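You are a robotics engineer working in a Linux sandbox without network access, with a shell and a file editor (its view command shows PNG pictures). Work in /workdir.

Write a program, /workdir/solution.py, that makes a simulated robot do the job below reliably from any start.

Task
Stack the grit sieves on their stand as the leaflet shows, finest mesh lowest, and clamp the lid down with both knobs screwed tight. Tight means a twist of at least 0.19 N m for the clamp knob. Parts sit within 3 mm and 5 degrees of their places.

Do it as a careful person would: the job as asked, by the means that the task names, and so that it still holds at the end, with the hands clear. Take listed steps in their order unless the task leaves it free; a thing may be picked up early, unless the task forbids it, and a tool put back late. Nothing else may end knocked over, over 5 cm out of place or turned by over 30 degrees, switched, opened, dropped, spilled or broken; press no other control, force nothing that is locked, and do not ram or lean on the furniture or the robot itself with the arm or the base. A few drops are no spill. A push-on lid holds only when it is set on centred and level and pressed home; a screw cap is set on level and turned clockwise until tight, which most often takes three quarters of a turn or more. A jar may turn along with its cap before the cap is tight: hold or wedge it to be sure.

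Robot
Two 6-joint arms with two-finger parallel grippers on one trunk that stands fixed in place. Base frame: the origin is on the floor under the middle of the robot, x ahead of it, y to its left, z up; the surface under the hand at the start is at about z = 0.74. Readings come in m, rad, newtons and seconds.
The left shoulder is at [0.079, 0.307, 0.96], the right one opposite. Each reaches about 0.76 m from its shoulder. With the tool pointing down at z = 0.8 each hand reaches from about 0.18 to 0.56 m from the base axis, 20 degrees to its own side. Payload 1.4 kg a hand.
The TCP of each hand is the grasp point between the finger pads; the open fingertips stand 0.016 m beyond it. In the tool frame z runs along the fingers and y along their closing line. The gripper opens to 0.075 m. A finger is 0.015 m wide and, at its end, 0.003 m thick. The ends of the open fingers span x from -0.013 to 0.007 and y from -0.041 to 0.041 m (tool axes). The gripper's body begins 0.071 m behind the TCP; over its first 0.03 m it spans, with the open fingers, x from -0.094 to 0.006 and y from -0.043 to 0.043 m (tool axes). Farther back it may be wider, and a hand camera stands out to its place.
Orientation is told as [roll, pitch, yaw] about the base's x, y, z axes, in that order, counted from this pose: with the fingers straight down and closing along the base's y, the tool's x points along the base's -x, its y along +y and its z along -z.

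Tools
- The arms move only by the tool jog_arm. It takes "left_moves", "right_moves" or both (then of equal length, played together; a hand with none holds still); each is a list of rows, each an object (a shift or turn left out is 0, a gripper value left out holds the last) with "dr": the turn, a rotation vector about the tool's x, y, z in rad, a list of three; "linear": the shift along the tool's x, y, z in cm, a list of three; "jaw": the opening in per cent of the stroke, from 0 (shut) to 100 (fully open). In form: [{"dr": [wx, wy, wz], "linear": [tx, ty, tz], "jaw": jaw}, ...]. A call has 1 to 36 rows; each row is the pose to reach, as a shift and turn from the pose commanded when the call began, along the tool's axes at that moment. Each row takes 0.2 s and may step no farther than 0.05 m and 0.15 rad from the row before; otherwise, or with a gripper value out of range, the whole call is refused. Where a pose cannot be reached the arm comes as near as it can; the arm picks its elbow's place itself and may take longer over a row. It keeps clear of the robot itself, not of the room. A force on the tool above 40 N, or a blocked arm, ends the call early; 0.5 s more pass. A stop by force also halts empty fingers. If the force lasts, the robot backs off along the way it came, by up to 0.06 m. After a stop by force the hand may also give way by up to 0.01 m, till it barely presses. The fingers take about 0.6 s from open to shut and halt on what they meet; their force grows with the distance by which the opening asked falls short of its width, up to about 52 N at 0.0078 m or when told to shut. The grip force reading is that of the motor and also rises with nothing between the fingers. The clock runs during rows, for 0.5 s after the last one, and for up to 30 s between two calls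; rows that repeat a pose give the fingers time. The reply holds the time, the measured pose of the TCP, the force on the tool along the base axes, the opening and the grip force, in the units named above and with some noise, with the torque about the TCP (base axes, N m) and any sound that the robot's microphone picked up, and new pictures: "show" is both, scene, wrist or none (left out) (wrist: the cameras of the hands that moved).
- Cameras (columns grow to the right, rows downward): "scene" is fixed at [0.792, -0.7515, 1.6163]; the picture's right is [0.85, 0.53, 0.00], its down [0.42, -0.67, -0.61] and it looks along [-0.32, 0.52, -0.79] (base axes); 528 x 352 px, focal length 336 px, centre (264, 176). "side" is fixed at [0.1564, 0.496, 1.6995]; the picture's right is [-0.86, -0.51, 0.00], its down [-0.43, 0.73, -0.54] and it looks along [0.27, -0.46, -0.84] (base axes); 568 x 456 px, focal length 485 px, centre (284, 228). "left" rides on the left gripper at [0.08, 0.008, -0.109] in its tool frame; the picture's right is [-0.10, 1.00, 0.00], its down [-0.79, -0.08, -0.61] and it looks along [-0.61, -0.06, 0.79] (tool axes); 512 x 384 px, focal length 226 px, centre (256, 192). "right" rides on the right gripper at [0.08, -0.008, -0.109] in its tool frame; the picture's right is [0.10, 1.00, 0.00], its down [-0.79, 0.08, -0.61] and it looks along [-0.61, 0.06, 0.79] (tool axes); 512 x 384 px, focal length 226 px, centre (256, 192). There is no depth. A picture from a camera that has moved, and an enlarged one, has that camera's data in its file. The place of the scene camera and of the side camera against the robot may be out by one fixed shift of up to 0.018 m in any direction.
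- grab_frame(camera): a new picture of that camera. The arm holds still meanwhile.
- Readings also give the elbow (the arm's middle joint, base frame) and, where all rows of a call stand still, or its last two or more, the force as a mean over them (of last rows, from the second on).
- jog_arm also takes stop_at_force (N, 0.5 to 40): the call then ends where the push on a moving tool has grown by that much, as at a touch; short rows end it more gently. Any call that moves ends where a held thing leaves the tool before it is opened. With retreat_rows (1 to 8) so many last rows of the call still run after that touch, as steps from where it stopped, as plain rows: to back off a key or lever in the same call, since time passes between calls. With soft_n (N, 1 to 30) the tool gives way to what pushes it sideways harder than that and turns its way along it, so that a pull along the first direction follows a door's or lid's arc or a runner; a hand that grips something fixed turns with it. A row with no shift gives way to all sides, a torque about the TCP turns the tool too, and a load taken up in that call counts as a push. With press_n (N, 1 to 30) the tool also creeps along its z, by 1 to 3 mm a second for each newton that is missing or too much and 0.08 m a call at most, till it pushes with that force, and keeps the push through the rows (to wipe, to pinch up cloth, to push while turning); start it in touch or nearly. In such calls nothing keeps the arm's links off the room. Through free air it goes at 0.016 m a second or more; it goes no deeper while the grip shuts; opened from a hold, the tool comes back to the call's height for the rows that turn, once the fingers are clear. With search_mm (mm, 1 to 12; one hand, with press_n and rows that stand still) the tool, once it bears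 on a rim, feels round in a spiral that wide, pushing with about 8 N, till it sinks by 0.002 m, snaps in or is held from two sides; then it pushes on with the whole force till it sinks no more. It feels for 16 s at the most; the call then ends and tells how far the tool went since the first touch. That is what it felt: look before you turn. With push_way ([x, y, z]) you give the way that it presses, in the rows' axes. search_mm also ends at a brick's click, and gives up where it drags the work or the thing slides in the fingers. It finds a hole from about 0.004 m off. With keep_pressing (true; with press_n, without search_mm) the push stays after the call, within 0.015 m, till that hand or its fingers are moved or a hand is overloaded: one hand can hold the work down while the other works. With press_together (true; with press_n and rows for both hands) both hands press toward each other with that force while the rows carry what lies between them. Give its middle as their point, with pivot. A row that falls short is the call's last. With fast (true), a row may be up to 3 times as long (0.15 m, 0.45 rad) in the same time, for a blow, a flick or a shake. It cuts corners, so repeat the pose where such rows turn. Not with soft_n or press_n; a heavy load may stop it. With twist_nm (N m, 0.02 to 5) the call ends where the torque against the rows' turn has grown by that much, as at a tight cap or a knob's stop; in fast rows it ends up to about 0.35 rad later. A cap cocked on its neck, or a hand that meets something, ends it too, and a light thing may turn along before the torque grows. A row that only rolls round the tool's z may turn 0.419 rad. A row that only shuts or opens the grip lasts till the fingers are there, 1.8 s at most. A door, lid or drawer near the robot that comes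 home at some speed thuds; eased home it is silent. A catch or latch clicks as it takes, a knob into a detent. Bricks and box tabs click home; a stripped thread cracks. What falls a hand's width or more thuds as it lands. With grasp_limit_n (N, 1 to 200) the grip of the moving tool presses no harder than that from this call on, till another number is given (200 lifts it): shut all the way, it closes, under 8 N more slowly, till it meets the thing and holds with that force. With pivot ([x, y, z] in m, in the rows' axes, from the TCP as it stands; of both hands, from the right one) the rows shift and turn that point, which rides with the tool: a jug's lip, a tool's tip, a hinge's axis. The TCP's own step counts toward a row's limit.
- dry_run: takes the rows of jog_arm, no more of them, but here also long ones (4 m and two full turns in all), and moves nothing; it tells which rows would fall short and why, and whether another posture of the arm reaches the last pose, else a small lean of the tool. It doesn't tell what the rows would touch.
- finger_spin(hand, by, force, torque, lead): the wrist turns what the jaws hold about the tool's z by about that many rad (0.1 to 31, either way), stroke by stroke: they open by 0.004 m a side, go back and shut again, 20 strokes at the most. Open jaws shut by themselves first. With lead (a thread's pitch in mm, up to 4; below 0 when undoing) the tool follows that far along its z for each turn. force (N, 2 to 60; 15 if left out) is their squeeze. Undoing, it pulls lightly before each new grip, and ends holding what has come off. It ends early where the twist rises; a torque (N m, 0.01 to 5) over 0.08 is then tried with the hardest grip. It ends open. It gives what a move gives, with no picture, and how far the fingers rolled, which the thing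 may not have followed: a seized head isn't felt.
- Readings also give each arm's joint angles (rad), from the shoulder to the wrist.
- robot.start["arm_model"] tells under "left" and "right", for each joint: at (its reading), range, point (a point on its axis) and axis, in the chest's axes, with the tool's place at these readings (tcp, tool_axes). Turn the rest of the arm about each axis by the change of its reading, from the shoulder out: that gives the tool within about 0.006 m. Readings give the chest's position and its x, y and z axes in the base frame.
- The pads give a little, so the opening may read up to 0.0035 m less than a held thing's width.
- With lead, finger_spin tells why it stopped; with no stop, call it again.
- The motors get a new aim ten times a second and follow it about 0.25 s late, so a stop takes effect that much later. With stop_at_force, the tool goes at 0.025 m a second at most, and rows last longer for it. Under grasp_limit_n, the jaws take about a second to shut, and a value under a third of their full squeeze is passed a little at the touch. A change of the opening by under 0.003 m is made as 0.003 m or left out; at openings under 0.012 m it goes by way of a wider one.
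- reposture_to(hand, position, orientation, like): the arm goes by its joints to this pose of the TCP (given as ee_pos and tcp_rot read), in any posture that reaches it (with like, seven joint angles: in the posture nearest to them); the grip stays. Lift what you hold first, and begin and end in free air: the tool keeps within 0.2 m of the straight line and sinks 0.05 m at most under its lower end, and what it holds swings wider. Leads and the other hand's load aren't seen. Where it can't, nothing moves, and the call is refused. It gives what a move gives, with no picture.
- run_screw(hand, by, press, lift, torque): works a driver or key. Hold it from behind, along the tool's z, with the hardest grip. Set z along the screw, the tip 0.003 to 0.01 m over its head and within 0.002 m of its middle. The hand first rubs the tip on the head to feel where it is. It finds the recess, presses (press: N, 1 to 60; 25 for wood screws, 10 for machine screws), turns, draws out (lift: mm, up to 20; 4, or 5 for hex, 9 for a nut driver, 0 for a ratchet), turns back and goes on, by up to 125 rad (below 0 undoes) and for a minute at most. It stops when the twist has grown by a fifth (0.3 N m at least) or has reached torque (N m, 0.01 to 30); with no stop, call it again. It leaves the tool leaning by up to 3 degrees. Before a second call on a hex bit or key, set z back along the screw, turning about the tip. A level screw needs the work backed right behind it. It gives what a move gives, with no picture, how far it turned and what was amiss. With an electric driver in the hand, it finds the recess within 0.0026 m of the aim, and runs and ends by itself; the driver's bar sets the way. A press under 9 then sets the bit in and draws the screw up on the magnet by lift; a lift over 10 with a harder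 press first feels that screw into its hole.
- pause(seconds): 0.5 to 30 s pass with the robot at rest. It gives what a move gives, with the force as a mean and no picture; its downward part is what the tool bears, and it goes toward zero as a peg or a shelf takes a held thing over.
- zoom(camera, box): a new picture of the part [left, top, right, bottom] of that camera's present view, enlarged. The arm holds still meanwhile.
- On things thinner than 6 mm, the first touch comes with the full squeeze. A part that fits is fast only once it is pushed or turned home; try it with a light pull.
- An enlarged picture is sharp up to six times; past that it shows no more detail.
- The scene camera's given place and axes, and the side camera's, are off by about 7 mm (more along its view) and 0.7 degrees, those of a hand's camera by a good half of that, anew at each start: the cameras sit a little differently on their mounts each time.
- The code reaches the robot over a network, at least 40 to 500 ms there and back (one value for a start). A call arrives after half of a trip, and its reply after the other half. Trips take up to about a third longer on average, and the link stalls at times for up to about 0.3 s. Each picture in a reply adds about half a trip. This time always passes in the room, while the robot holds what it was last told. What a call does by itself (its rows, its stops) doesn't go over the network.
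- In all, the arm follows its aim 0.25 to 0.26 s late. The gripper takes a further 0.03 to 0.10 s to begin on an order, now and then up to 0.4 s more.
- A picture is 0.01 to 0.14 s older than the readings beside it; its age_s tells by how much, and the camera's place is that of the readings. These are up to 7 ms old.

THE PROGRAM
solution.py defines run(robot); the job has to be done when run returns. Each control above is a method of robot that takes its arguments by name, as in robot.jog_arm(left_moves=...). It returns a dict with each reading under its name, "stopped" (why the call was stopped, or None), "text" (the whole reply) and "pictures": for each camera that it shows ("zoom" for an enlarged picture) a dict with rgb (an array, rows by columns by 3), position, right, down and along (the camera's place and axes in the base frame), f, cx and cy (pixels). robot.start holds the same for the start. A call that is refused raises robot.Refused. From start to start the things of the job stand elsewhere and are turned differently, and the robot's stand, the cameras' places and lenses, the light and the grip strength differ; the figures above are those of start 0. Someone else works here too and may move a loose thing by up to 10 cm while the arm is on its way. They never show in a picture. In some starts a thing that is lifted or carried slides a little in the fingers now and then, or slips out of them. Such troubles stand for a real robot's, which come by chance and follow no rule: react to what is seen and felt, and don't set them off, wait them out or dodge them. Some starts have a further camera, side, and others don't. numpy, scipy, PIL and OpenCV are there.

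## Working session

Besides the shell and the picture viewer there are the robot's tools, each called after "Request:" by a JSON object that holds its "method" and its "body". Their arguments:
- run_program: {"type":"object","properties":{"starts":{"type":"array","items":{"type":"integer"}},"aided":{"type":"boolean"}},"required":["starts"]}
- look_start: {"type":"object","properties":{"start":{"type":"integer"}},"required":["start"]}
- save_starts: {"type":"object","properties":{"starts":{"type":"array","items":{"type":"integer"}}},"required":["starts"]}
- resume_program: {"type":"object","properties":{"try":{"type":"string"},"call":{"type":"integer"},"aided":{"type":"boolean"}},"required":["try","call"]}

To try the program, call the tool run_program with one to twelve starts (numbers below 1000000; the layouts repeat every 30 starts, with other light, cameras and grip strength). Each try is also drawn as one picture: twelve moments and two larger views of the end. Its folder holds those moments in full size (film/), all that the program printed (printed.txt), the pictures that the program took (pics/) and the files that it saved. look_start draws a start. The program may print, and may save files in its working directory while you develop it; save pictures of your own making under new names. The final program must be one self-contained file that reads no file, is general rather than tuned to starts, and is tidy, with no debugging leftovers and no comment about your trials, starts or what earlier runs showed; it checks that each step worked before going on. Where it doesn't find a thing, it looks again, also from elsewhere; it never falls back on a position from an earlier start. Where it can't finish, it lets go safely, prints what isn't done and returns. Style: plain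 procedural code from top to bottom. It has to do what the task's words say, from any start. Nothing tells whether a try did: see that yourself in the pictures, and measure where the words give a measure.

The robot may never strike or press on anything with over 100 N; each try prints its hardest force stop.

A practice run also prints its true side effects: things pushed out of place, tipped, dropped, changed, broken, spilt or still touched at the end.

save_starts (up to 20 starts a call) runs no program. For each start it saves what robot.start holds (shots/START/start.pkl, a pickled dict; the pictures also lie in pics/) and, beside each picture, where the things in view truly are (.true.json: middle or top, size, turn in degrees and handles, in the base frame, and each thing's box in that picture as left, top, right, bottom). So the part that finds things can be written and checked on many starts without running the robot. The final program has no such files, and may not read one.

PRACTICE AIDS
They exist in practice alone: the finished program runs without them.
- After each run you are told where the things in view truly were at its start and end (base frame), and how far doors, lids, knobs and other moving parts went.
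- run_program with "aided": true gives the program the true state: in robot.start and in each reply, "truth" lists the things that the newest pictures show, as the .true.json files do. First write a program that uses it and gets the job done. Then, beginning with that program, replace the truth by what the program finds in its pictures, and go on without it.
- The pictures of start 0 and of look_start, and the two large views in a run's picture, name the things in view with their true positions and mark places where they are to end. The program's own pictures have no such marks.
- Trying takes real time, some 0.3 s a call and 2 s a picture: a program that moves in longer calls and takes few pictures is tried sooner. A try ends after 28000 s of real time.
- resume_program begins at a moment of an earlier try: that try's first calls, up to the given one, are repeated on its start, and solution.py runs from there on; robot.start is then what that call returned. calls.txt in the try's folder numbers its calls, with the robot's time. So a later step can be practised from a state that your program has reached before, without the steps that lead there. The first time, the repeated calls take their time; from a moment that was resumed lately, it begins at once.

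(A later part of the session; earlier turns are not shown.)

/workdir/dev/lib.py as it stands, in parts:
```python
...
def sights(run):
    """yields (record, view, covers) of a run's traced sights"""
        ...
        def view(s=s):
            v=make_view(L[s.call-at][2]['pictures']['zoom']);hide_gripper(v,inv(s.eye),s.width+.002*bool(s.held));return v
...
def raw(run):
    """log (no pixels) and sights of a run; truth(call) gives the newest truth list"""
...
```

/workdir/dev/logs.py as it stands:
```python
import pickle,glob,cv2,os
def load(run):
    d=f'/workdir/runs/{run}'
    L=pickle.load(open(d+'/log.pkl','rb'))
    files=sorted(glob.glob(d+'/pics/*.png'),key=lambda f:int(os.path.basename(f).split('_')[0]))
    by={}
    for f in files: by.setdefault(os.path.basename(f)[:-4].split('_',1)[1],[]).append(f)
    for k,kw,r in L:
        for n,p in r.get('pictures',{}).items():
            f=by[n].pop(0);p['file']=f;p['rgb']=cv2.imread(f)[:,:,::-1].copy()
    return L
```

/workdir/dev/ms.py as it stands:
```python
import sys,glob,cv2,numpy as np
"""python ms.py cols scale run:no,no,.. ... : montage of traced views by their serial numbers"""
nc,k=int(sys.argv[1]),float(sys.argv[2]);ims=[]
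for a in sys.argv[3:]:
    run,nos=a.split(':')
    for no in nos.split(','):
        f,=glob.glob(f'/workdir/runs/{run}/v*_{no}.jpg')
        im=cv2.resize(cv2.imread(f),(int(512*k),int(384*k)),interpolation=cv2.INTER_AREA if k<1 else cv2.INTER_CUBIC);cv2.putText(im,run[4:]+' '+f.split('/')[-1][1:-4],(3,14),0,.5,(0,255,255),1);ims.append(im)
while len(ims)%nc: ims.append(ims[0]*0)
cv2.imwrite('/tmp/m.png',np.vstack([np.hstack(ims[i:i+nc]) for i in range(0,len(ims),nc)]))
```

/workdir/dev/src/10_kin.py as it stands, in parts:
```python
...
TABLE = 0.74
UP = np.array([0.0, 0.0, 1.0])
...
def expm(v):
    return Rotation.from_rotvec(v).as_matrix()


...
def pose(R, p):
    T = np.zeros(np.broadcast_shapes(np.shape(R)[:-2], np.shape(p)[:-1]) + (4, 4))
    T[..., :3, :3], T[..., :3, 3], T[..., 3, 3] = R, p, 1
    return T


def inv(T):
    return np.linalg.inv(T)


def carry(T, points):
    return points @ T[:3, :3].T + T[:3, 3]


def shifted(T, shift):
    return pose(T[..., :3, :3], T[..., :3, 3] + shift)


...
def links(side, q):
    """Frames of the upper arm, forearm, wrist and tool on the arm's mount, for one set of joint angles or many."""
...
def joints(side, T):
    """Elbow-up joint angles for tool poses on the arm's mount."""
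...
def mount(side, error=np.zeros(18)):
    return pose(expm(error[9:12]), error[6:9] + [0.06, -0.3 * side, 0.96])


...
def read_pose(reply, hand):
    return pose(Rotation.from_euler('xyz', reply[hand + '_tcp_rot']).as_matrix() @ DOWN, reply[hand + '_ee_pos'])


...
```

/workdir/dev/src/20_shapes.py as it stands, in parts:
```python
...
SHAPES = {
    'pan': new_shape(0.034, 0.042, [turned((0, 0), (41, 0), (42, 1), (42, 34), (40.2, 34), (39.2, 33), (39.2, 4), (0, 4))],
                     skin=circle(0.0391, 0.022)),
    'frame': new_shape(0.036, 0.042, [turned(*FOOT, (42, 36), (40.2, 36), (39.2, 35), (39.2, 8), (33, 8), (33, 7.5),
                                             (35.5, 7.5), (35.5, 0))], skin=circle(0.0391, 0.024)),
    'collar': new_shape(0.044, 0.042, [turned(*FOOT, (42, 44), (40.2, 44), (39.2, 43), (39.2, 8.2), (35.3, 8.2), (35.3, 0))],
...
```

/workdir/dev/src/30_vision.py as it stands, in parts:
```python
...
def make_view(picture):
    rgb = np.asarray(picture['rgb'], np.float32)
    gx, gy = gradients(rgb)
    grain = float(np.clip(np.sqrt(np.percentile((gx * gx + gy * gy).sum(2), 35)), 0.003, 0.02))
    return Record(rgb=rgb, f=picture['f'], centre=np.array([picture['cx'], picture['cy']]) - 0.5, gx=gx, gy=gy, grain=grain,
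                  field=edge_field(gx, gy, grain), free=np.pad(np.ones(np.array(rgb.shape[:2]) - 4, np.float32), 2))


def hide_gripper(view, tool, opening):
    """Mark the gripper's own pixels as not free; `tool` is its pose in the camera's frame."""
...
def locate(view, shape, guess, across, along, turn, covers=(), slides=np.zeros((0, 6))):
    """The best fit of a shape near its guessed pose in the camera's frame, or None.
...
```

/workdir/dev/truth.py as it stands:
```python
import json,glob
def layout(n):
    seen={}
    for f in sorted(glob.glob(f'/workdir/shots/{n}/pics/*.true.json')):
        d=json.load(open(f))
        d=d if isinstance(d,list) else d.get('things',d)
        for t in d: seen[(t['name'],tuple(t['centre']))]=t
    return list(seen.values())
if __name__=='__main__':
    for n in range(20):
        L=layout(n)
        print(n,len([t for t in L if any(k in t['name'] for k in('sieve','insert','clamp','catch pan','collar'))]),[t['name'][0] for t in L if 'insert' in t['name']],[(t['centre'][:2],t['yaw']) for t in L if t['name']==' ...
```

View /tmp/m.png

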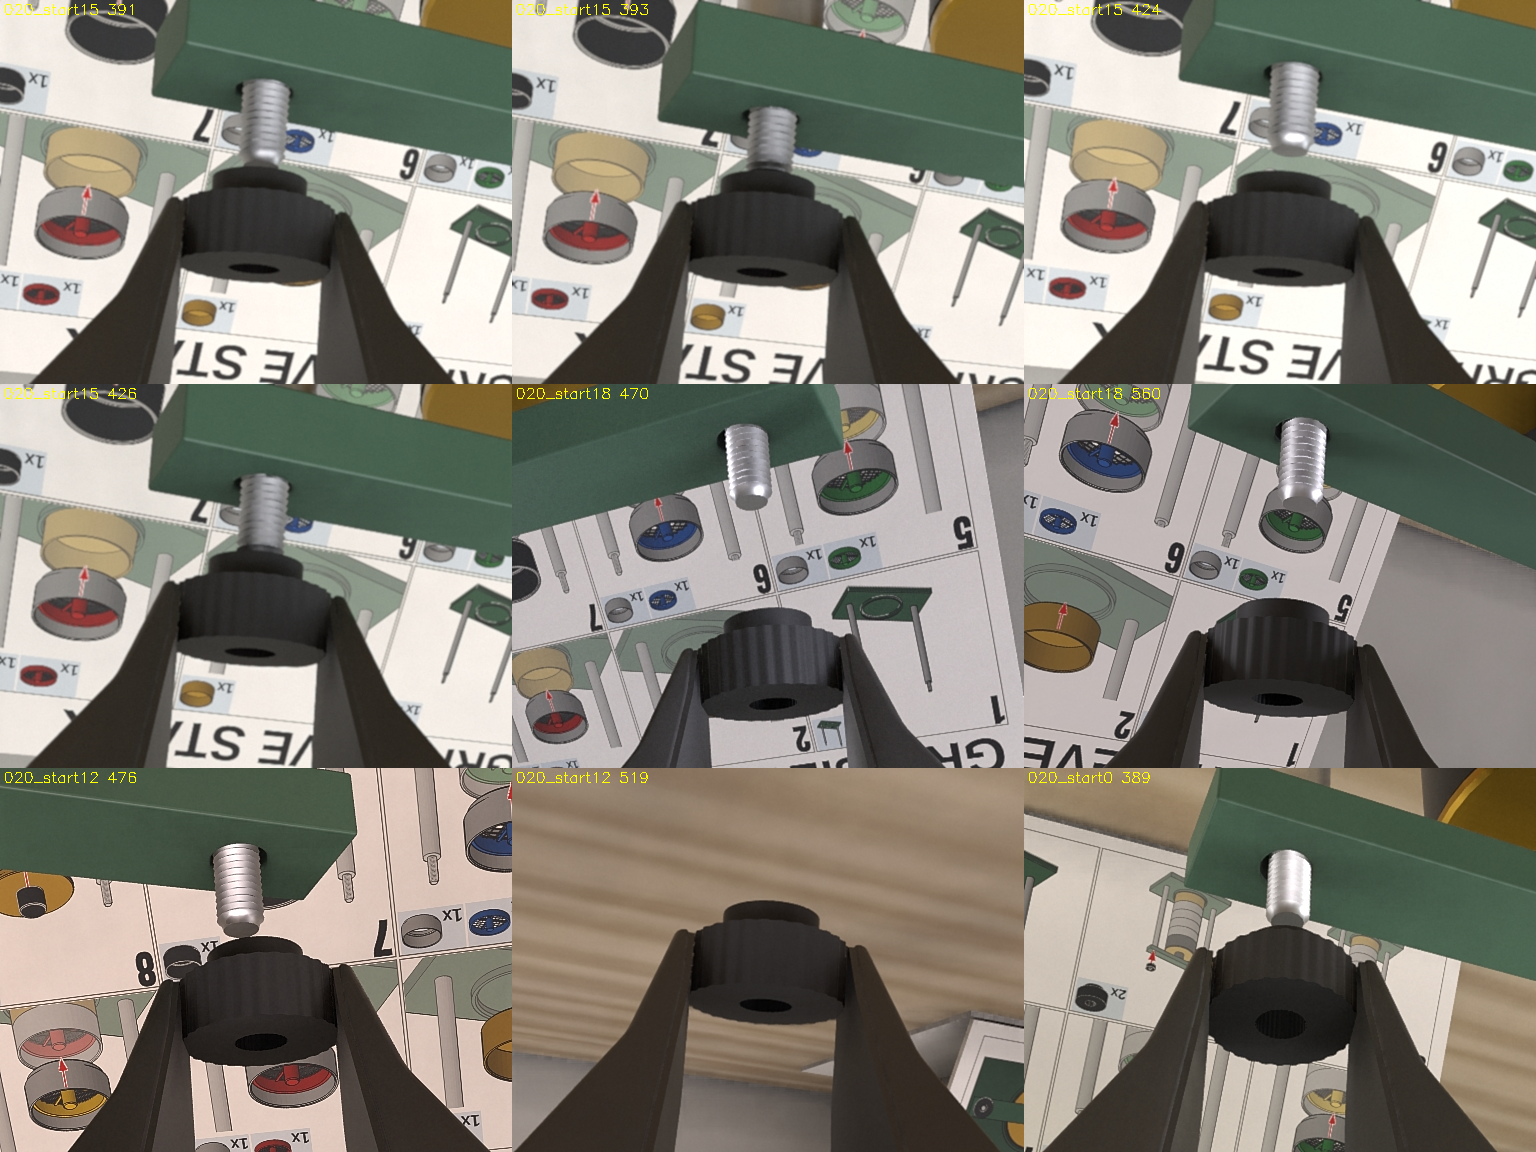

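```bash
cd /workdir/dev; cat > c1.py <<'E'
from lib import *
rows=[]
for d in sorted(glob.glob('/workdir/runs/020_*')):
    if not os.path.exists(d+'/log.pkl'): continue
    L=pickle.load(open(d+'/log.pkl','rb'));last={h:read_pose(L[0][2],h) for h in('left','right')}
    for c,(name,kw,r) in enumerate(L):
        if name!='jog_arm': continue
        h='left' if 'left_moves' in kw else 'right';side=-1. if h=='left' else 1.
        row=kw[h+'_moves'][-1];goal=last[h]@pose(expm(row['dr']),np.array(row['linear'])/100);T=read_pose(r,h)
        last={k:read_pose(r,k) for k in last}
        F=r.get(h+'_mean force')
        if F is None or r['stopped'] or kw.get('stop_at_force')!=12 or F[2]<2.5: continue
        q=joints(side,inv(mount(side))@T);dq=q-joints(side,inv(mount(side))@goal)
        J=np.array([(links(side,q+1e-6*e)[3]-links(side,q)[3])[:3,3]/1e-6 for e in np.eye(6)])
        f=T[:3,3]-mount(side)[:3,3];f[2]=0;f/=np.linalg.norm(f)
        pitch=np.degrees(np.arccos(-T[2,2]))
        rows.append((J@F,dq));print(d[-7:],c,'pitch %2.0f'%pitch,'F %5.1f %5.1f'%(f@F,F[2]),'err %5.1f %5.1f'%(1000*f@(T-goal)[:3,3],1000*(T-goal)[2,3]),'tau',np.round(J@F,2)[:5],'dq',np.round(1000*dq)[:5])
t,dq=np.array(rows).transpose(1,0,2)
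for j in range(6): print(j,'k',(t[:,j]@t[:,j])/(t[:,j]@dq[:,j]),np.polyfit(t[:,j],dq[:,j],1),np.corrcoef(t[:,j],dq[:,j])[0,1])
E
python c1.py
```

```text
_start0 123 pitch 12 F   0.6   8.4 err   0.5   3.1 tau [-0.25 -3.67 -2.2  -0.16  0.09] dq [ -2.  -1. -12.  14.  -1.]
_start0 180 pitch  7 F   1.7   4.8 err   0.6   2.2 tau [ 0.09 -2.25 -1.62 -0.35 -0.03] dq [ 0. -8.  5. -4. -0.]
_start0 191 pitch  7 F   2.2   6.9 err  -0.1   2.7 tau [-0.26 -3.21 -2.23 -0.42  0.1 ] dq [-1. -6. -1.  5.  1.]
_start0 222 pitch 30 F   0.1   4.9 err  -1.0   1.9 tau [-0.02 -2.55 -1.6  -0.36 -0.09] dq [ 0. -5.  1.  5.  3.]
_start0 244 pitch 12 F   0.5   5.1 err  -0.3   2.8 tau [ 0.01 -2.21 -1.41 -0.13  0.01] dq [-0. -6. -1.  5.  0.]
_start0 292 pitch 12 F   1.9   7.0 err   0.6   2.7 tau [ 0.16 -3.11 -2.26 -0.48 -0.02] dq [  1.   0. -11.   9.   2.]
_start0 314 pitch 35 F   0.6   4.9 err   0.3   1.9 tau [ 0.09 -2.59 -1.85 -0.63 -0.07] dq [-1. -3. -1. -0. -2.]
_start0 339 pitch 41 F  -1.1   3.3 err   0.4   1.4 tau [-0.18 -1.41 -0.94 -0.17  0.06] dq [ 1. -2. -1. -1. -1.]
_start0 394 pitch 21 F   1.3   2.9 err  -0.8   0.8 tau [ 0.07 -1.1  -1.1  -0.43 -0.01] dq [-2. -3.  1.  2. -3.]
_start0 419 pitch 31 F   1.2   4.8 err   0.4   2.0 tau [-0.3  -2.17 -1.83 -0.7   0.13] dq [ 0.  0. -7.  4.  3.]
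start11 112 pitch 32 F  -2.4   2.8 err  -0.4   2.1 tau [-0.49 -1.13 -0.19  0.32  0.08] dq [ 0. -1. -8. 13.  0.]
start11 155 pitch 44 F  -1.2   2.6 err   1.1   2.7 tau [-0.16 -1.28 -0.55 -0.05  0.16] dq [-1. -2. -4.  3.  2.]
start11 188 pitch 31 F  -0.4   2.5 err   0.3   1.9 tau [-0.25 -0.99 -0.52  0.05 -0.02] dq [-1.  1. -9. 11. -1.]
start11 219 pitch 50 F  -1.9   2.7 err   0.6   2.4 tau [-0.21 -1.26 -0.39  0.03  0.22] dq [ 3. -5.  5. -9.  9.]
start11 232 pitch 50 F  -1.3   3.2 err   0.5   2.5 tau [ 0.25 -1.63 -0.78 -0.17  0.1 ] dq [-0. -2. -7.  9.  3.]
start11 248 pitch 51 F   0.3   3.3 err   2.0   2.8 tau [ 0.33 -1.87 -1.27 -0.46  0.08] dq [ -1.  -4.   3. -13.   2.]
start11 261 pitch 50 F  -0.8   2.8 err  -0.5   2.4 tau [ 0.05 -1.47 -0.76 -0.17  0.16] dq [ 2. -6.  1.  5. -0.]
start11 289 pitch 57 F  -2.1   8.7 err  17.5  26.1 tau [-0.05 -4.86 -2.79 -0.94  0.45] dq [ -1. -17. -10. -76.  32.]
start11 334 pitch 44 F  -0.6   2.7 err   0.5   2.1 tau [-0.08 -1.43 -0.77 -0.15  0.16] dq [ -2.   1. -10.  10.   1.]
start11 417 pitch 10 F   0.3   3.1 err   0.4   2.2 tau [ 0.04 -1.42 -0.87 -0.08 -0.04] dq [-0. -2. -6.  6.  1.]
start11 435 pitch 10 F  -0.7   6.1 err  -0.7   2.6 tau [-0.13 -2.66 -1.33  0.16  0.  ] dq [-2. -2. -7. 12. -0.]
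start11 493 pitch 15 F   0.9   4.5 err  -0.3   2.2 tau [-0.08 -2.07 -1.45 -0.3   0.03] dq [ -2. -10.   9.  -5.  -1.]
start11 527 pitch 28 F  -0.5   5.1 err  -0.2   1.4 tau [-0.22 -2.13 -1.38 -0.13 -0.09] dq [-1.  0. -6.  8.  1.]
start11 570 pitch 18 F   0.4   6.2 err  -0.9   1.7 tau [ 0.22 -2.69 -1.77 -0.2  -0.17] dq [ 1. -4. -1.  5. -0.]
start11 621 pitch 47 F  -0.8   4.5 err  -0.1   1.1 tau [-0.17 -1.99 -1.11  0.04 -0.34] dq [ 0.  0. -5.  5.  0.]
start11 653 pitch 32 F  -0.3   5.7 err  -0.4   1.4 tau [ 0.07 -2.75 -1.85 -0.42 -0.08] dq [-1. -3. -0.  2. -2.]
start11 672 pitch  6 F  -0.3   3.6 err   0.0   0.8 tau [ 0.01 -1.02 -0.43  0.16 -0.03] dq [-1. -2. -1.  3. -0.]
start11 693 pitch 22 F   0.8   6.0 err  -0.3   1.4 tau [-0.07 -2.46 -1.98 -0.5  -0.02] dq [-0. -1. -4.  4.  0.]
start12 208 pitch 48 F  -1.0   2.8 err   2.2   2.9 tau [-0.02 -1.18 -0.59 -0.21 -0.03] dq [  2.  -3.   1. -11.   3.]
start12 217 pitch 48 F  -0.7   2.9 err   0.4   2.7 tau [-0.11 -1.27 -0.73 -0.28  0.  ] dq [ 0. -6.  0.  2.  2.]
start12 225 pitch 47 F  -5.0   6.8 err   0.3   2.6 tau [-0.36 -2.6  -0.57 -0.02  0.01] dq [-1. -5. -6. 12. -0.]
start12 231 pitch 49 F  -1.1   3.5 err   3.7   3.1 tau [ 0.07 -1.03 -0.28 -0.14 -0.26] dq [ 2. -2. -8. -1. -9.]
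start12 252 pitch 16 F  -1.5   3.2 err  -1.7   2.3 tau [-0.04 -1.32 -0.42  0.3   0.02] dq [-1. -8.  4.  6.  1.]
start12 322 pitch 37 F  -0.6   3.6 err   1.3   1.2 tau [-0.   -1.6  -1.03 -0.2   0.12] dq [-2.  1. -5.  0. -1.]
start12 341 pitch  2 F   1.3   9.1 err   0.4   2.2 tau [-0.11 -3.08 -1.94  0.02 -0.  ] dq [-0. -5. -3.  7.  0.]
start12 375 pitch 21 F  -0.1   6.7 err  -0.0   2.8 tau [-0.4  -3.13 -1.95 -0.27  0.15] dq [ 0. -2. -8.  9. -1.]
start12 396 pitch 21 F   0.7   2.7 err   0.3   1.4 tau [ 0.27 -1.23 -0.92 -0.25 -0.04] dq [-2. -4.  1. -2. -0.]
start12 483 pitch 32 F  -3.7   6.0 err  -0.3   5.7 tau [ 0.19 -3.07 -1.37  0.3  -0.01] dq [ -0. -11.  -1.   0.  -1.]
start12 504 pitch 32 F  -2.9   9.4 err   0.1   5.4 tau [-0.1  -4.66 -2.65 -0.19  0.12] dq [  0.  -2. -17.  13.   2.]
start12 530 pitch 43 F  -3.0   7.2 err   0.8   6.3 tau [ 0.03 -3.86 -2.22 -0.32 -0.07] dq [ -0.   3. -28.  22.   0.]
start12 541 pitch 43 F  -0.9   5.3 err  -0.7   1.6 tau [-0.21 -2.74 -1.85 -0.5   0.03] dq [ 0. -3. -2.  5. -1.]
start15 164 pitch 44 F  -1.7   3.5 err   0.2   2.6 tau [ 0.12 -1.82 -0.81 -0.07  0.09] dq [ 0. -3. -5.  6.  0.]
start15 211 pitch 44 F  -1.6   3.8 err   1.7   2.4 tau [-0.02 -2.02 -0.97 -0.12  0.13] dq [ 0. -1. -3. -5.  3.]
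start15 392 pitch 44 F  -3.2   5.1 err   0.4   6.3 tau [-0.23 -2.88 -1.39 -0.02  0.12] dq [ 0. -7. -7.  2.  3.]
start15 403 pitch 44 F  -2.5   6.4 err  -0.2   5.5 tau [ 0.26 -3.61 -2.04 -0.35 -0.02] dq [ -0. -14.   8.  -8.  -1.]
start15 425 pitch 44 F  -4.4   7.3 err  -0.8   6.4 tau [ 0.5  -4.15 -2.06 -0.08 -0.07] dq [ -0.  -5. -16.  16.  -2.]
start15 456 pitch 44 F  -3.1   6.7 err  -0.2   5.8 tau [-0.26 -3.76 -2.04 -0.26  0.15] dq [  1.  -5. -11.   9.   3.]
start15 478 pitch 45 F  -1.6   5.9 err   3.9   6.7 tau [ 0.05 -3.29 -2.   -0.48  0.04] dq [ -1.  -6.  -3. -17.  -2.]
start15 491 pitch 45 F  -0.7   4.9 err   3.3   6.8 tau [-0.17 -2.76 -1.79 -0.54  0.09] dq [  0.  -9.   3. -21.  -1.]
start15 522 pitch 44 F  -0.5   4.6 err   4.3   6.7 tau [ 0.11 -2.54 -1.69 -0.52  0.01] dq [ -1.  -1. -13. -10.  -1.]
start15 538 pitch 43 F  -3.8   7.7 err  -0.2   5.6 tau [-0.03 -4.32 -2.28 -0.22  0.09] dq [  0.  -5. -11.   9.   1.]
start15 556 pitch 45 F  -0.0   5.0 err   4.4   6.8 tau [ 0.17 -2.75 -1.93 -0.68 -0.01] dq [ -0.  -5.  -4. -19.  -0.]
start15 576 pitch 43 F  -0.1   4.1 err  -0.2   2.0 tau [-0.27 -2.23 -1.55 -0.52  0.12] dq [ 1. -4.  1. -0.  5.]
start15 620 pitch 44 F  -0.7   5.7 err   4.0   6.6 tau [ 0.02 -3.11 -2.07 -0.63  0.04] dq [ -0.  -6.  -3. -18.  -0.]
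start15 633 pitch 43 F  -3.7   7.3 err  -0.9   5.5 tau [-0.19 -4.07 -2.15 -0.2   0.13] dq [ 1. -7. -9. 11.  2.]
start15 643 pitch 45 F  -0.5   4.8 err   4.0   7.1 tau [-0.02 -2.63 -1.77 -0.55  0.05] dq [  1.  -9.   1. -23.   2.]
start15 656 pitch 44 F  -3.5   6.2 err   0.2   6.9 tau [ 0.15 -3.47 -1.78 -0.13  0.02] dq [-1. -9. -7.  4. -2.]
start15 667 pitch 45 F   0.0   4.7 err   3.9   7.1 tau [-0.03 -2.53 -1.83 -0.66  0.05] dq [  1.  -5.  -6. -15.   0.]
start15 688 pitch 45 F   0.3   4.7 err   4.2   7.0 tau [-0.05 -2.52 -1.88 -0.71  0.05] dq [  1.  -2. -10. -12.   3.]
start16 87 pitch 29 F  -0.9   4.9 err  -0.2   2.2 tau [-0.27 -1.98 -1.    0.03 -0.09] dq [ 0. -4. -2.  7. -3.]
start16 137 pitch 27 F  -0.6   4.7 err   0.9   1.7 tau [-0.36 -1.93 -1.07  0.02 -0.03] dq [  0.   2. -10.   8.   0.]
start16 161 pitch 12 F   0.4   5.2 err  -0.4   2.1 tau [-0.26 -2.42 -1.44 -0.12  0.07] dq [ 0. -1. -6. 10. -1.]
start16 214 pitch 22 F  -0.2   6.0 err  -0.9   2.8 tau [-0.17 -2.69 -1.67 -0.22  0.09] dq [-1. -4. -5. 11. -1.]
start16 250 pitch 25 F   0.8   5.3 err   0.1   2.3 tau [-0.35 -2.29 -1.61 -0.25 -0.04] dq [ 1. -3. -4.  5.  1.]
start16 295 pitch 18 F   1.0   3.3 err  -0.3   1.4 tau [-0.13 -1.44 -1.12 -0.31  0.  ] dq [-1. -8.  7. -5. -3.]
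start16 317 pitch 45 F   0.8   2.5 err   1.3   1.4 tau [ 0.04 -1.43 -1.14 -0.51  0.01] dq [  0.   8. -19.  12.  -1.]
start16 354 pitch 27 F   0.3   4.0 err   0.9   1.6 tau [ 0.25 -1.82 -1.34 -0.33 -0.03] dq [-1. -1. -4. -0.  1.]
start16 404 pitch 38 F  -1.8   7.2 err   3.0   7.4 tau [ 0.04 -3.2  -2.25 -0.43 -0.04] dq [-1. -9. -8. -7.  0.]
start16 413 pitch 37 F  -2.1   5.5 err  -0.5   2.0 tau [-0.1  -2.43 -1.52 -0.14  0.02] dq [ -2.   0. -10.  12.  -2.]
start18 103 pitch 32 F   0.3   4.5 err   0.5   3.4 tau [-0.21 -2.42 -1.5  -0.38 -0.08] dq [-1. -7.  1.  1. -1.]
start18 162 pitch 37 F   0.7   5.1 err   0.7   1.7 tau [ 0.01 -2.78 -1.86 -0.56 -0.21] dq [-1. -2. -2.  1. -3.]
start18 182 pitch 40 F  -0.5   3.2 err   1.4   2.5 tau [-0.14 -1.72 -0.99 -0.24  0.12] dq [-1. -1. -6.  2.  2.]
start18 231 pitch 41 F  -1.0   3.7 err   1.0   3.6 tau [-0.08 -1.96 -1.09 -0.24  0.06] dq [ 1. -6.  0. -3.  1.]
start18 242 pitch 41 F  -0.3   2.5 err   1.0   3.2 tau [ 0.2  -1.36 -0.82 -0.22  0.01] dq [-1. -2. -7.  4.  1.]
start18 250 pitch 42 F  -1.6   2.8 err   2.5   3.4 tau [-0.05 -1.41 -0.6  -0.01  0.07] dq [-1. -2. -3. -7.  2.]
start18 259 pitch 42 F  -1.1   3.7 err   0.8   3.9 tau [ 0.22 -1.97 -1.07 -0.21  0.05] dq [-1. -7. -0. -1.  0.]
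start18 270 pitch 43 F  -0.3   3.9 err   1.7   3.6 tau [ 0.   -2.12 -1.36 -0.43  0.07] dq [-1. -3. -5. -0.  1.]
start18 295 pitch 37 F  -0.4   3.4 err   0.7   3.1 tau [ 0.13 -1.82 -1.09 -0.25 -0.11] dq [ 1. -5.  0. -2. -0.]
start18 315 pitch 46 F  -1.6   3.6 err   1.6   2.9 tau [-0.08 -1.95 -1.   -0.17  0.14] dq [ 1. -3. -1. -6.  4.]
start18 341 pitch 47 F  -2.1   5.6 err   0.4   2.6 tau [ 0.19 -3.02 -1.62 -0.35  0.12] dq [ -1.  -9.  10. -13.   3.]
start18 364 pitch 41 F   0.2   3.9 err   0.9   2.1 tau [ 0.06 -2.15 -1.5  -0.52 -0.07] dq [-1.  0. -6.  2. -1.]
start18 385 pitch 46 F   0.8   3.2 err   2.7   1.8 tau [-0.02 -1.8  -1.43 -0.62  0.02] dq [ -0.   0.   0. -13.  -0.]
start18 489 pitch 42 F  -2.0   8.1 err  -0.2   4.1 tau [-0.23 -4.29 -2.69 -0.61  0.07] dq [ 0. -9.  2. -2.  2.]
start18 512 pitch 55 F  -6.1   8.5 err   0.2   9.3 tau [ 0.07 -5.41 -2.7  -0.39 -0.09] dq [ -1. -11.  -7.   2.  -4.]
start18 534 pitch 54 F  -2.1   5.1 err  -0.5   3.2 tau [-0.08 -3.13 -1.8  -0.48 -0.02] dq [-0. -3. -5.  7. -0.]
start18 556 pitch 41 F  -4.4   9.3 err   0.0   6.8 tau [ 0.17 -4.98 -2.7  -0.24 -0.08] dq [ -2. -12.  -0.  -2.  -0.]
start18 582 pitch 42 F  -1.3   7.2 err   3.3   7.4 tau [-0.07 -3.79 -2.5  -0.66  0.  ] dq [ -0.  -7.  -6. -12.  -2.]
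start18 607 pitch 42 F  -3.8   9.0 err  -0.6   7.5 tau [-0.12 -4.82 -2.74 -0.37  0.02] dq [ -0. -13.  -4.   3.   1.]
start18 617 pitch 43 F  -1.9   6.8 err   4.3   9.5 tau [ 0.09 -3.64 -2.29 -0.52 -0.05] dq [ -1. -11.  -4. -20.  -2.]
start18 633 pitch 43 F  -1.0   6.6 err   4.3   7.3 tau [-0.05 -3.49 -2.35 -0.67  0.  ] dq [ -0.  -2. -12. -10.  -1.]
start18 663 pitch 41 F  -2.8   7.0 err  -0.5   5.2 tau [ 0.14 -3.72 -2.13 -0.3  -0.06] dq [ -1. -14.   7.  -6.  -0.]
start18 671 pitch 42 F  -3.1   7.2 err   0.5   6.8 tau [-0.15 -3.83 -2.15 -0.27  0.03] dq [  0.  -7. -10.   5.   2.]
start18 686 pitch 42 F  -1.7   7.0 err   3.6   7.0 tau [ 0.16 -3.71 -2.35 -0.55 -0.07] dq [ -2.  -5.  -8. -11.  -2.]
start18 712 pitch 43 F  -2.0   6.4 err   3.0   6.9 tau [-0.29 -3.42 -2.08 -0.42  0.08] dq [ -0.  -7.  -6. -11.   1.]
start18 727 pitch 42 F  -1.4   5.5 err  -0.9   3.5 tau [-0.27 -2.88 -1.82 -0.41  0.07] dq [ 0. -8.  1.  2. -3.]
_start2 88 pitch 40 F  -3.1   8.0 err   0.3   1.8 tau [-0.32 -2.76 -1.13 -0.03 -0.28] dq [-0. -3. -2.  3. -6.]
_start2 108 pitch 13 F   0.2   9.2 err  -0.2   2.9 tau [-0.07 -3.92 -2.33 -0.15 -0.04] dq [-1. -7. -0.  5.  1.]
_start2 153 pitch  3 F   2.3   5.8 err  -0.6   2.1 tau [-0.12 -2.72 -1.91 -0.37 -0.02] dq [ -0. -11.  10.  -4.   2.]
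_start2 175 pitch 31 F  -1.2   4.9 err  -0.2   1.8 tau [-0.05 -1.81 -0.98  0.09 -0.18] dq [-1. -3. -3.  6. -4.]
_start2 196 pitch  9 F   0.6   6.0 err  -1.0   2.4 tau [-0.27 -2.61 -1.63 -0.1   0.05] dq [ 2. -8.  5.  2.  0.]
_start2 222 pitch 55 F   1.0   2.5 err   1.4   2.3 tau [ 0.03 -1.63 -1.23 -0.58 -0.04] dq [ 1. -1. -3. -5.  1.]
_start2 400 pitch 24 F  -0.3   6.7 err  -0.4   2.4 tau [-0.18 -2.97 -1.97 -0.31  0.02] dq [ 0. -4. -2.  3.  2.]
_start5 98 pitch 32 F  -2.5   6.6 err   0.9   2.1 tau [-0.16 -2.   -0.9  -0.02  0.14] dq [ 2. -4. -3.  5.  2.]
_start5 147 pitch 32 F  -2.0   4.8 err   0.7   2.3 tau [-0.15 -1.47 -0.7   0.04  0.1 ] dq [-0. -4. -5.  6. -1.]
_start5 167 pitch 35 F   0.1   4.0 err   0.6   3.4 tau [-0.31 -2.17 -1.36 -0.37 -0.02] dq [ 1. -9.  5. -4. -1.]
_start5 190 pitch 32 F  -0.6   6.8 err   0.3   3.2 tau [ 0.13 -2.53 -1.86 -0.35  0.14] dq [ 2. -7. -3.  5.  3.]
_start5 257 pitch 21 F   0.3   6.6 err   1.2   2.3 tau [-0.13 -2.4  -1.93 -0.31  0.  ] dq [ 2. -2. -6.  3.  1.]
_start5 333 pitch 23 F   0.6   4.9 err   0.2   2.2 tau [-0.1  -1.73 -1.6  -0.38  0.09] dq [-1. -4. -3.  1. -3.]
_start5 352 pitch 10 F  -0.7   7.6 err  -0.5   1.0 tau [-0.16 -1.97 -0.94  0.18  0.13] dq [-1. -3. -1.  6. -0.]
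_start5 375 pitch 22 F   1.7   3.0 err  -0.3   1.8 tau [ 0.33 -1.21 -1.21 -0.56 -0.12] dq [ -1. -11.  12. -10.  -4.]
_start5 405 pitch 36 F  -2.7   8.0 err  -0.8   4.8 tau [-0.03 -4.01 -2.34 -0.23  0.06] dq [-0. -7. -6.  7.  0.]
_start7 99 pitch 32 F  -1.1   5.2 err   0.9   2.5 tau [-0.28 -2.03 -1.09 -0.11 -0.06] dq [-1. -4. -3.  4. -0.]
_start7 122 pitch  4 F   1.4   9.5 err  -0.6   2.9 tau [-0.01 -4.44 -2.64 -0.22 -0.27] dq [-3. -1. -9. 14. -7.]
_start7 225 pitch 15 F   1.4   7.8 err  -1.0   2.6 tau [-0.2  -3.57 -2.48 -0.49  0.01] dq [-1. -5. -2.  8. -0.]
_start7 270 pitch 34 F  -0.7   3.1 err   1.5   2.3 tau [ 0.   -1.56 -0.87 -0.1   0.09] dq [ -2.   1. -10.   4.   0.]
_start7 352 pitch 42 F   0.7   2.8 err   0.5   1.5 tau [-0.39 -1.19 -0.99 -0.31 -0.07] dq [-0. -1. -3. -0. -1.]
_start7 371 pitch  2 F  -0.4   2.7 err  -0.6   1.3 tau [ 0.01 -0.66 -0.17  0.23 -0.  ] dq [ 3. -5.  2.  3. -0.]
_start7 394 pitch 21 F   1.5   3.9 err  -0.0   1.3 tau [-0.4  -1.51 -1.41 -0.53  0.13] dq [-1. -1. -3.  2. -1.]
_start7 428 pitch 29 F  -0.4   3.6 err  -1.3   3.0 tau [-0.1  -1.66 -1.09 -0.18  0.03] dq [ -1. -12.   8.  -3.   0.]
_start8 116 pitch 37 F  -1.7   2.7 err   0.9   2.4 tau [ 0.02 -0.86 -0.12  0.18  0.12] dq [-2. -6. -1.  0. -1.]
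_start8 136 pitch  7 F   1.2   7.8 err  -0.5   3.1 tau [ 0.12 -3.56 -2.15 -0.17 -0.09] dq [ 1. -8.  2.  4.  2.]
_start8 157 pitch 37 F  -0.7   4.8 err   0.5   1.4 tau [ 0.11 -1.86 -1.13 -0.17  0.19] dq [ 1. -4.  1. -1.  0.]
_start8 177 pitch 32 F  -0.7   2.8 err   1.1   2.8 tau [-0.05 -1.13 -0.6  -0.08  0.02] dq [ 3. -4. -4.  4.  1.]
_start8 198 pitch 27 F  -0.1   3.5 err   0.5   1.7 tau [ 0.14 -1.38 -0.87 -0.04  0.07] dq [ 0. -0. -7.  7.  1.]
_start8 221 pitch 12 F   0.3   5.2 err  -0.8   2.4 tau [-0.25 -2.28 -1.42 -0.11  0.08] dq [ 1. -7.  3.  2.  0.]
_start8 290 pitch 12 F   1.3   6.5 err  -0.3   2.4 tau [-0.11 -2.91 -2.02 -0.36  0.02] dq [ 1. -2. -6.  8.  0.]
_start8 315 pitch 16 F   0.4   2.5 err   0.1   1.0 tau [ 0.09 -1.03 -0.75 -0.12 -0.02] dq [-3. -4.  2. -2.  0.]
_start8 390 pitch 17 F  -2.1   7.6 err   0.1   1.6 tau [-0.23 -2.23 -0.67  0.31  0.08] dq [ 1. -3. -4.  9.  0.]
_start8 451 pitch 37 F  -1.0   5.6 err  -1.1   1.4 tau [-0.02 -2.8  -1.79 -0.37 -0.07] dq [-2. -6.  5. -0. -2.]
_start9 136 pitch 29 F  -0.6   5.8 err   0.5   2.0 tau [ 0.01 -2.19 -1.38 -0.16 -0.17] dq [ 2. -4. -2.  2.  1.]
_start9 161 pitch 33 F  -0.7   5.9 err   0.9   2.9 tau [ 0.03 -2.36 -1.54 -0.35  0.08] dq [-1. -6. -1.  1.  0.]
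_start9 186 pitch 29 F  -1.0   6.6 err  -0.2   1.4 tau [-0.1  -2.48 -1.54 -0.07 -0.16] dq [-1. -2. -4.  6. -1.]
_start9 205 pitch  8 F  -0.1   5.6 err   1.0   2.5 tau [-0.11 -2.34 -1.32  0.08  0.  ] dq [ -1.   3. -15.  12.  -0.]
_start9 225 pitch 34 F  -1.2   5.4 err   0.2   2.3 tau [ 0.15 -2.11 -1.39 -0.21 -0.17] dq [ 1. -6. -0.  1. -1.]
_start9 247 pitch 46 F  -0.5   4.2 err   2.1   3.5 tau [ 0.32 -2.4  -1.49 -0.44  0.07] dq [  0.   2. -14.   5.   3.]
_start9 273 pitch 15 F   0.7   4.0 err  -0.1   1.7 tau [ 0.15 -1.57 -1.22 -0.22 -0.08] dq [-0. -3. -2.  2.  1.]
_start9 344 pitch 55 F  -0.1   2.8 err  -0.2   1.9 tau [-0.52 -1.13 -0.83 -0.12 -0.15] dq [-1. -3. -2.  2. -2.]
_start9 368 pitch 29 F  -2.2   9.1 err   0.2   4.9 tau [-0.07 -4.18 -2.54 -0.19  0.04] dq [ 1. -5. -9.  5.  3.]
_start9 377 pitch 30 F  -0.1   4.2 err  -0.2   2.0 tau [ 0.02 -1.9  -1.38 -0.32  0.  ] dq [ 1.  1. -9.  8.  6.]
_start9 396 pitch 25 F  -2.4   6.7 err   0.1   1.6 tau [-0.19 -1.95 -0.51  0.17  0.14] dq [ 1. -5. -1.  5. -0.]
_start9 418 pitch 19 F   0.7   4.5 err  -0.4   1.4 tau [-0.18 -1.7  -1.41 -0.33  0.07] dq [-0. -3. -1.  2.  1.]
0 k -2849.273122676788 [-0.0007 -0.0002] -0.10975402823638303
1 k 574.8568413923431 [ 0.0016 -0.0005] 0.41306256873087294
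2 k 451.6979133831393 [ 0.0019 -0.0006] 0.2014661661750559
3 k 108.31188019977178 [0.0232 0.0066] 0.5337421222591747
4 k 50.44121080032133 [0.0197 0.0001] 0.5949209884731814
5 k 218.4316596000617 [ 0.0039 -0.0001] 0.05636824627211886
```

```bash
cd /workdir/dev; cat > l2.py <<'E'
from lib import *
C=[]
for d in sorted(glob.glob('/workdir/runs/020_*')):
    run=d.split('/')[-1]
    if not os.path.exists(d+'/log.pkl'): continue
    L,_,truth=raw(run);S=list(sights(run))
    for i,s in enumerate(S):
        if s.name=='stand' and s.held in('frame','collar','lid'):
            h=[x for x in S[i+1:i+5] if x.sds[2]==.01 and x.name!='stand' and x.fit]
            if not h: continue
            h=h[0];z=h.T[2,3]-TABLE+.03
            tr=truth(s.call,'stand',s.T[:3,3])[0]-truth(h.call,h.name,h.T[:3,3])[0]
            v=s.view();C.append(dict(run=run[9:],no=s.no,held=s.held,pic=dict(rgb=v.rgb.astype(np.uint8),f=v.f,cx=v.centre[0]+.5,cy=v.centre[1]+.5),eye=s.eye,width=s.width,cov=s.covers,T=s.T,camera=s.camera,z=z,want=h.fit.world[:3,3]+tr,host=(h.T,h.fit.world,h.name)))
pickle.dump(C,open('/tmp/l2.pkl','wb'));print(len(C))
E
python l2.py; cat > l3.py <<'E'
from lib import *
C=[Record(**c) for c in pickle.load(open('/tmp/l2.pkl','rb'))]
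def ev(c,W):
    f=c.camera[:3,2]*[1,1,0];f/=np.linalg.norm(f);l=np.cross(UP,f);e=1000*(carry(W,UP*c.z)-c.want);return e@f,e@l
R={}
for c in C:
    v=make_view(c.pic);hide_gripper(v,inv(c.eye),c.width+.002);cov=[(SHAPES[k],T) for k,T in c.cov];ci=inv(c.camera)
    def add(key,fit): R.setdefault(key,[]).append((*ev(c,c.camera@fit.T),fit.score) if fit else (9,9,0))
    R.setdefault('map',[]).append((*ev(c,c.T),1))
    for turn in (.01,.004): add(f'turn{turn}',locate(v,SHAPES['stand'],ci@c.T,.003,.003,turn,cov))
    sl=lambda a,z: np.c_[np.diag([a,a,z])@c.camera[:3,:3],np.zeros((3,3))]
    for a,z,turn in ((.0025,.001,.004),(.002,.0007,.002)): add(f'flat{a,z,turn}',locate(v,SHAPES['stand'],ci@c.T,.0003,.0003,turn,cov,sl(a,z)))
    G=shifted(c.T,(c.host[1]-c.host[0])[:3,3])
    R.setdefault('viahost',[]).append((*ev(c,G),1))
    add('host+flat',locate(v,SHAPES['stand'],ci@G,.0003,.0003,.004,cov,sl(.0015,.0007)))
for k,E in R.items():
    E=np.array(E);n=np.hypot(E[:,0],E[:,1]);print('%28s'%k,'mean',E.mean(0).round(2),'sd',E.std(0)[:2].round(2),'p90 %.1f'%np.percentile(n,90),'worst',[(C[i].run,C[i].no,C[i].held[0],round(n[i],1),round(E[i,2],2)) for i in np.argsort(-n)[:4]])
E
python l3.py | sed 's/np.float64//g'
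```

```text
66
                         map mean [-0.3   0.22  1.  ] sd [0.81 1.5 ] p90 2.8 worst [('18', 96, 'f', (3.6), (1.0)), ('15', 18, 'f', (3.6), (1.0)), ('15', 144, 'c', (3.5), (1.0)), ('15', 81, 'f', (3.3), (1.0))]
                    turn0.01 mean [0.2  0.12 0.46] sd [0.88 0.98] p90 1.6 worst [('15', 18, 'f', (5.8), (0.42)), ('15', 48, 'f', (4.9), (0.39)), ('11', 51, 'f', (2.8), (0.46)), ('7', 92, 'f', (2.5), (0.41))]
                   turn0.004 mean [0.13 0.14 0.45] sd [0.83 0.96] p90 1.6 worst [('15', 18, 'f', (4.8), (0.31)), ('15', 48, 'f', (4.5), (0.37)), ('7', 152, 'c', (3.4), (0.38)), ('11', 51, 'f', (2.7), (0.45))]
  flat(0.0025, 0.001, 0.004) mean [0.1  0.09 0.45] sd [0.86 1.01] p90 1.8 worst [('15', 48, 'f', (4.5), (0.36)), ('18', 57, 'f', (4.4), (0.44)), ('8', 116, 'f', (4.2), (0.36)), ('7', 152, 'c', (2.9), (0.36))]
  flat(0.002, 0.0007, 0.002) mean [0.   0.05 0.44] sd [0.76 0.79] p90 1.2 worst [('15', 48, 'f', (4.4), (0.34)), ('18', 57, 'f', (4.4), (0.41)), ('11', 51, 'f', (2.4), (0.44)), ('15', 81, 'f', (1.5), (0.42))]
                     viahost mean [0.11 0.59 1.  ] sd [1.62 1.4 ] p90 3.3 worst [('11', 275, 'f', (5.8), (1.0)), ('18', 96, 'f', (4.2), (1.0)), ('18', 219, 'c', (4.1), (1.0)), ('11', 24, 'f', (4.0), (1.0))]
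                   host+flat mean [0.08 0.16 0.45] sd [0.81 0.94] p90 1.4 worst [('9', 51, 'f', (4.5), (0.48)), ('15', 48, 'f', (4.4), (0.36)), ('15', 18, 'f', (4.1), (0.3)), ('11', 51, 'f', (2.2), (0.44))]
```

```bash
cd /workdir/dev; cat > l3.py <<'E'
from lib import *
C=[Record(**c) for c in pickle.load(open('/tmp/l2.pkl','rb'))]
def ev(c,W):
    f=c.camera[:3,2]*[1,1,0];f/=np.linalg.norm(f);l=np.cross(UP,f);e=1000*(carry(W,UP*c.z)-c.want);return e@f,e@l
R={}
for c in C:
    v=make_view(c.pic);hide_gripper(v,inv(c.eye),c.width+.002);cov=[(SHAPES[k],T) for k,T in c.cov];ci=inv(c.camera)
    def add(key,fit): R.setdefault(key,[]).append((*ev(c,c.camera@fit.T),fit.score) if fit else (9,9,0))
    f=c.camera[:3,2]*[1,1,0];f/=np.linalg.norm(f);l=np.cross(UP,f)
    sl=lambda a,b,z: np.c_[np.array([a*f,b*l,z*UP])@c.camera[:3,:3],np.zeros((3,3))]
    for a,b,z,turn in ((.001,.002,.001,.003),(.0012,.0025,.001,.002),(.001,.002,.0007,.005)): add(f'flat{a,b,z,turn}',locate(v,SHAPES['stand'],ci@c.T,.0003,.0003,turn,cov,sl(a,b,z)))
    for a,b,turn in ((.002,.001,.003),(.002,.0012,.002),(.0015,.001,.005)): add(f'plain{a,b,turn}',locate(v,SHAPES['stand'],ci@c.T,a,b,turn,cov))
top=np.array([c.held!='frame' for c in C])
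for k,E in R.items():
    E=np.array(E);n=np.hypot(E[:,0],E[:,1]);print('%34s'%k,'sd',E.std(0)[:2].round(2),'p90 %.1f'%np.percentile(n,90),'top max %.1f'%n[top].max(),'worst',[(C[i].run,C[i].no,C[i].held[0],round(n[i],1),round(E[i,2],2)) for i in np.argsort(-n)[:4]])
E
python l3.py | sed 's/np.float64//g'; python ms.py 3 1 020_start15:18,48 020_start18:57 020_start11:51 020_start7:152 020_start8:116
```

```text
  flat(0.001, 0.002, 0.001, 0.003) sd [0.67 0.7 ] p90 1.2 top max 1.5 worst [('15', 48, 'f', (4.4), (0.35)), ('11', 51, 'f', (2.4), (0.44)), ('15', 81, 'f', (1.6), (0.47)), ('0', 172, 'c', (1.5), (0.49))]
flat(0.0012, 0.0025, 0.001, 0.002) sd [0.66 0.69] p90 1.1 top max 1.1 worst [('15', 48, 'f', (4.4), (0.35)), ('11', 51, 'f', (2.4), (0.43)), ('15', 81, 'f', (1.6), (0.43)), ('2', 102, 'f', (1.4), (0.48))]
 flat(0.001, 0.002, 0.0007, 0.005) sd [0.65 0.67] p90 1.2 top max 1.1 worst [('15', 48, 'f', (4.4), (0.36)), ('11', 51, 'f', (2.3), (0.44)), ('2', 102, 'f', (1.4), (0.48)), ('15', 81, 'f', (1.3), (0.46))]
        plain(0.002, 0.001, 0.003) sd [0.65 0.84] p90 1.1 top max 1.1 worst [('15', 48, 'f', (4.4), (0.35)), ('15', 18, 'f', (4.1), (0.29)), ('11', 51, 'f', (2.3), (0.46)), ('15', 81, 'f', (1.7), (0.48))]
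       plain(0.002, 0.0012, 0.002) sd [0.76 0.93] p90 1.2 top max 1.1 worst [('18', 57, 'f', (4.5), (0.42)), ('15', 48, 'f', (4.4), (0.35)), ('15', 18, 'f', (4.0), (0.29)), ('11', 51, 'f', (2.4), (0.45))]
       plain(0.0015, 0.001, 0.005) sd [0.67 0.84] p90 1.3 top max 2.1 worst [('15', 48, 'f', (4.4), (0.36)), ('15', 18, 'f', (3.9), (0.32)), ('11', 51, 'f', (2.4), (0.46)), ('16', 141, 'c', (2.1), (0.45))]
```

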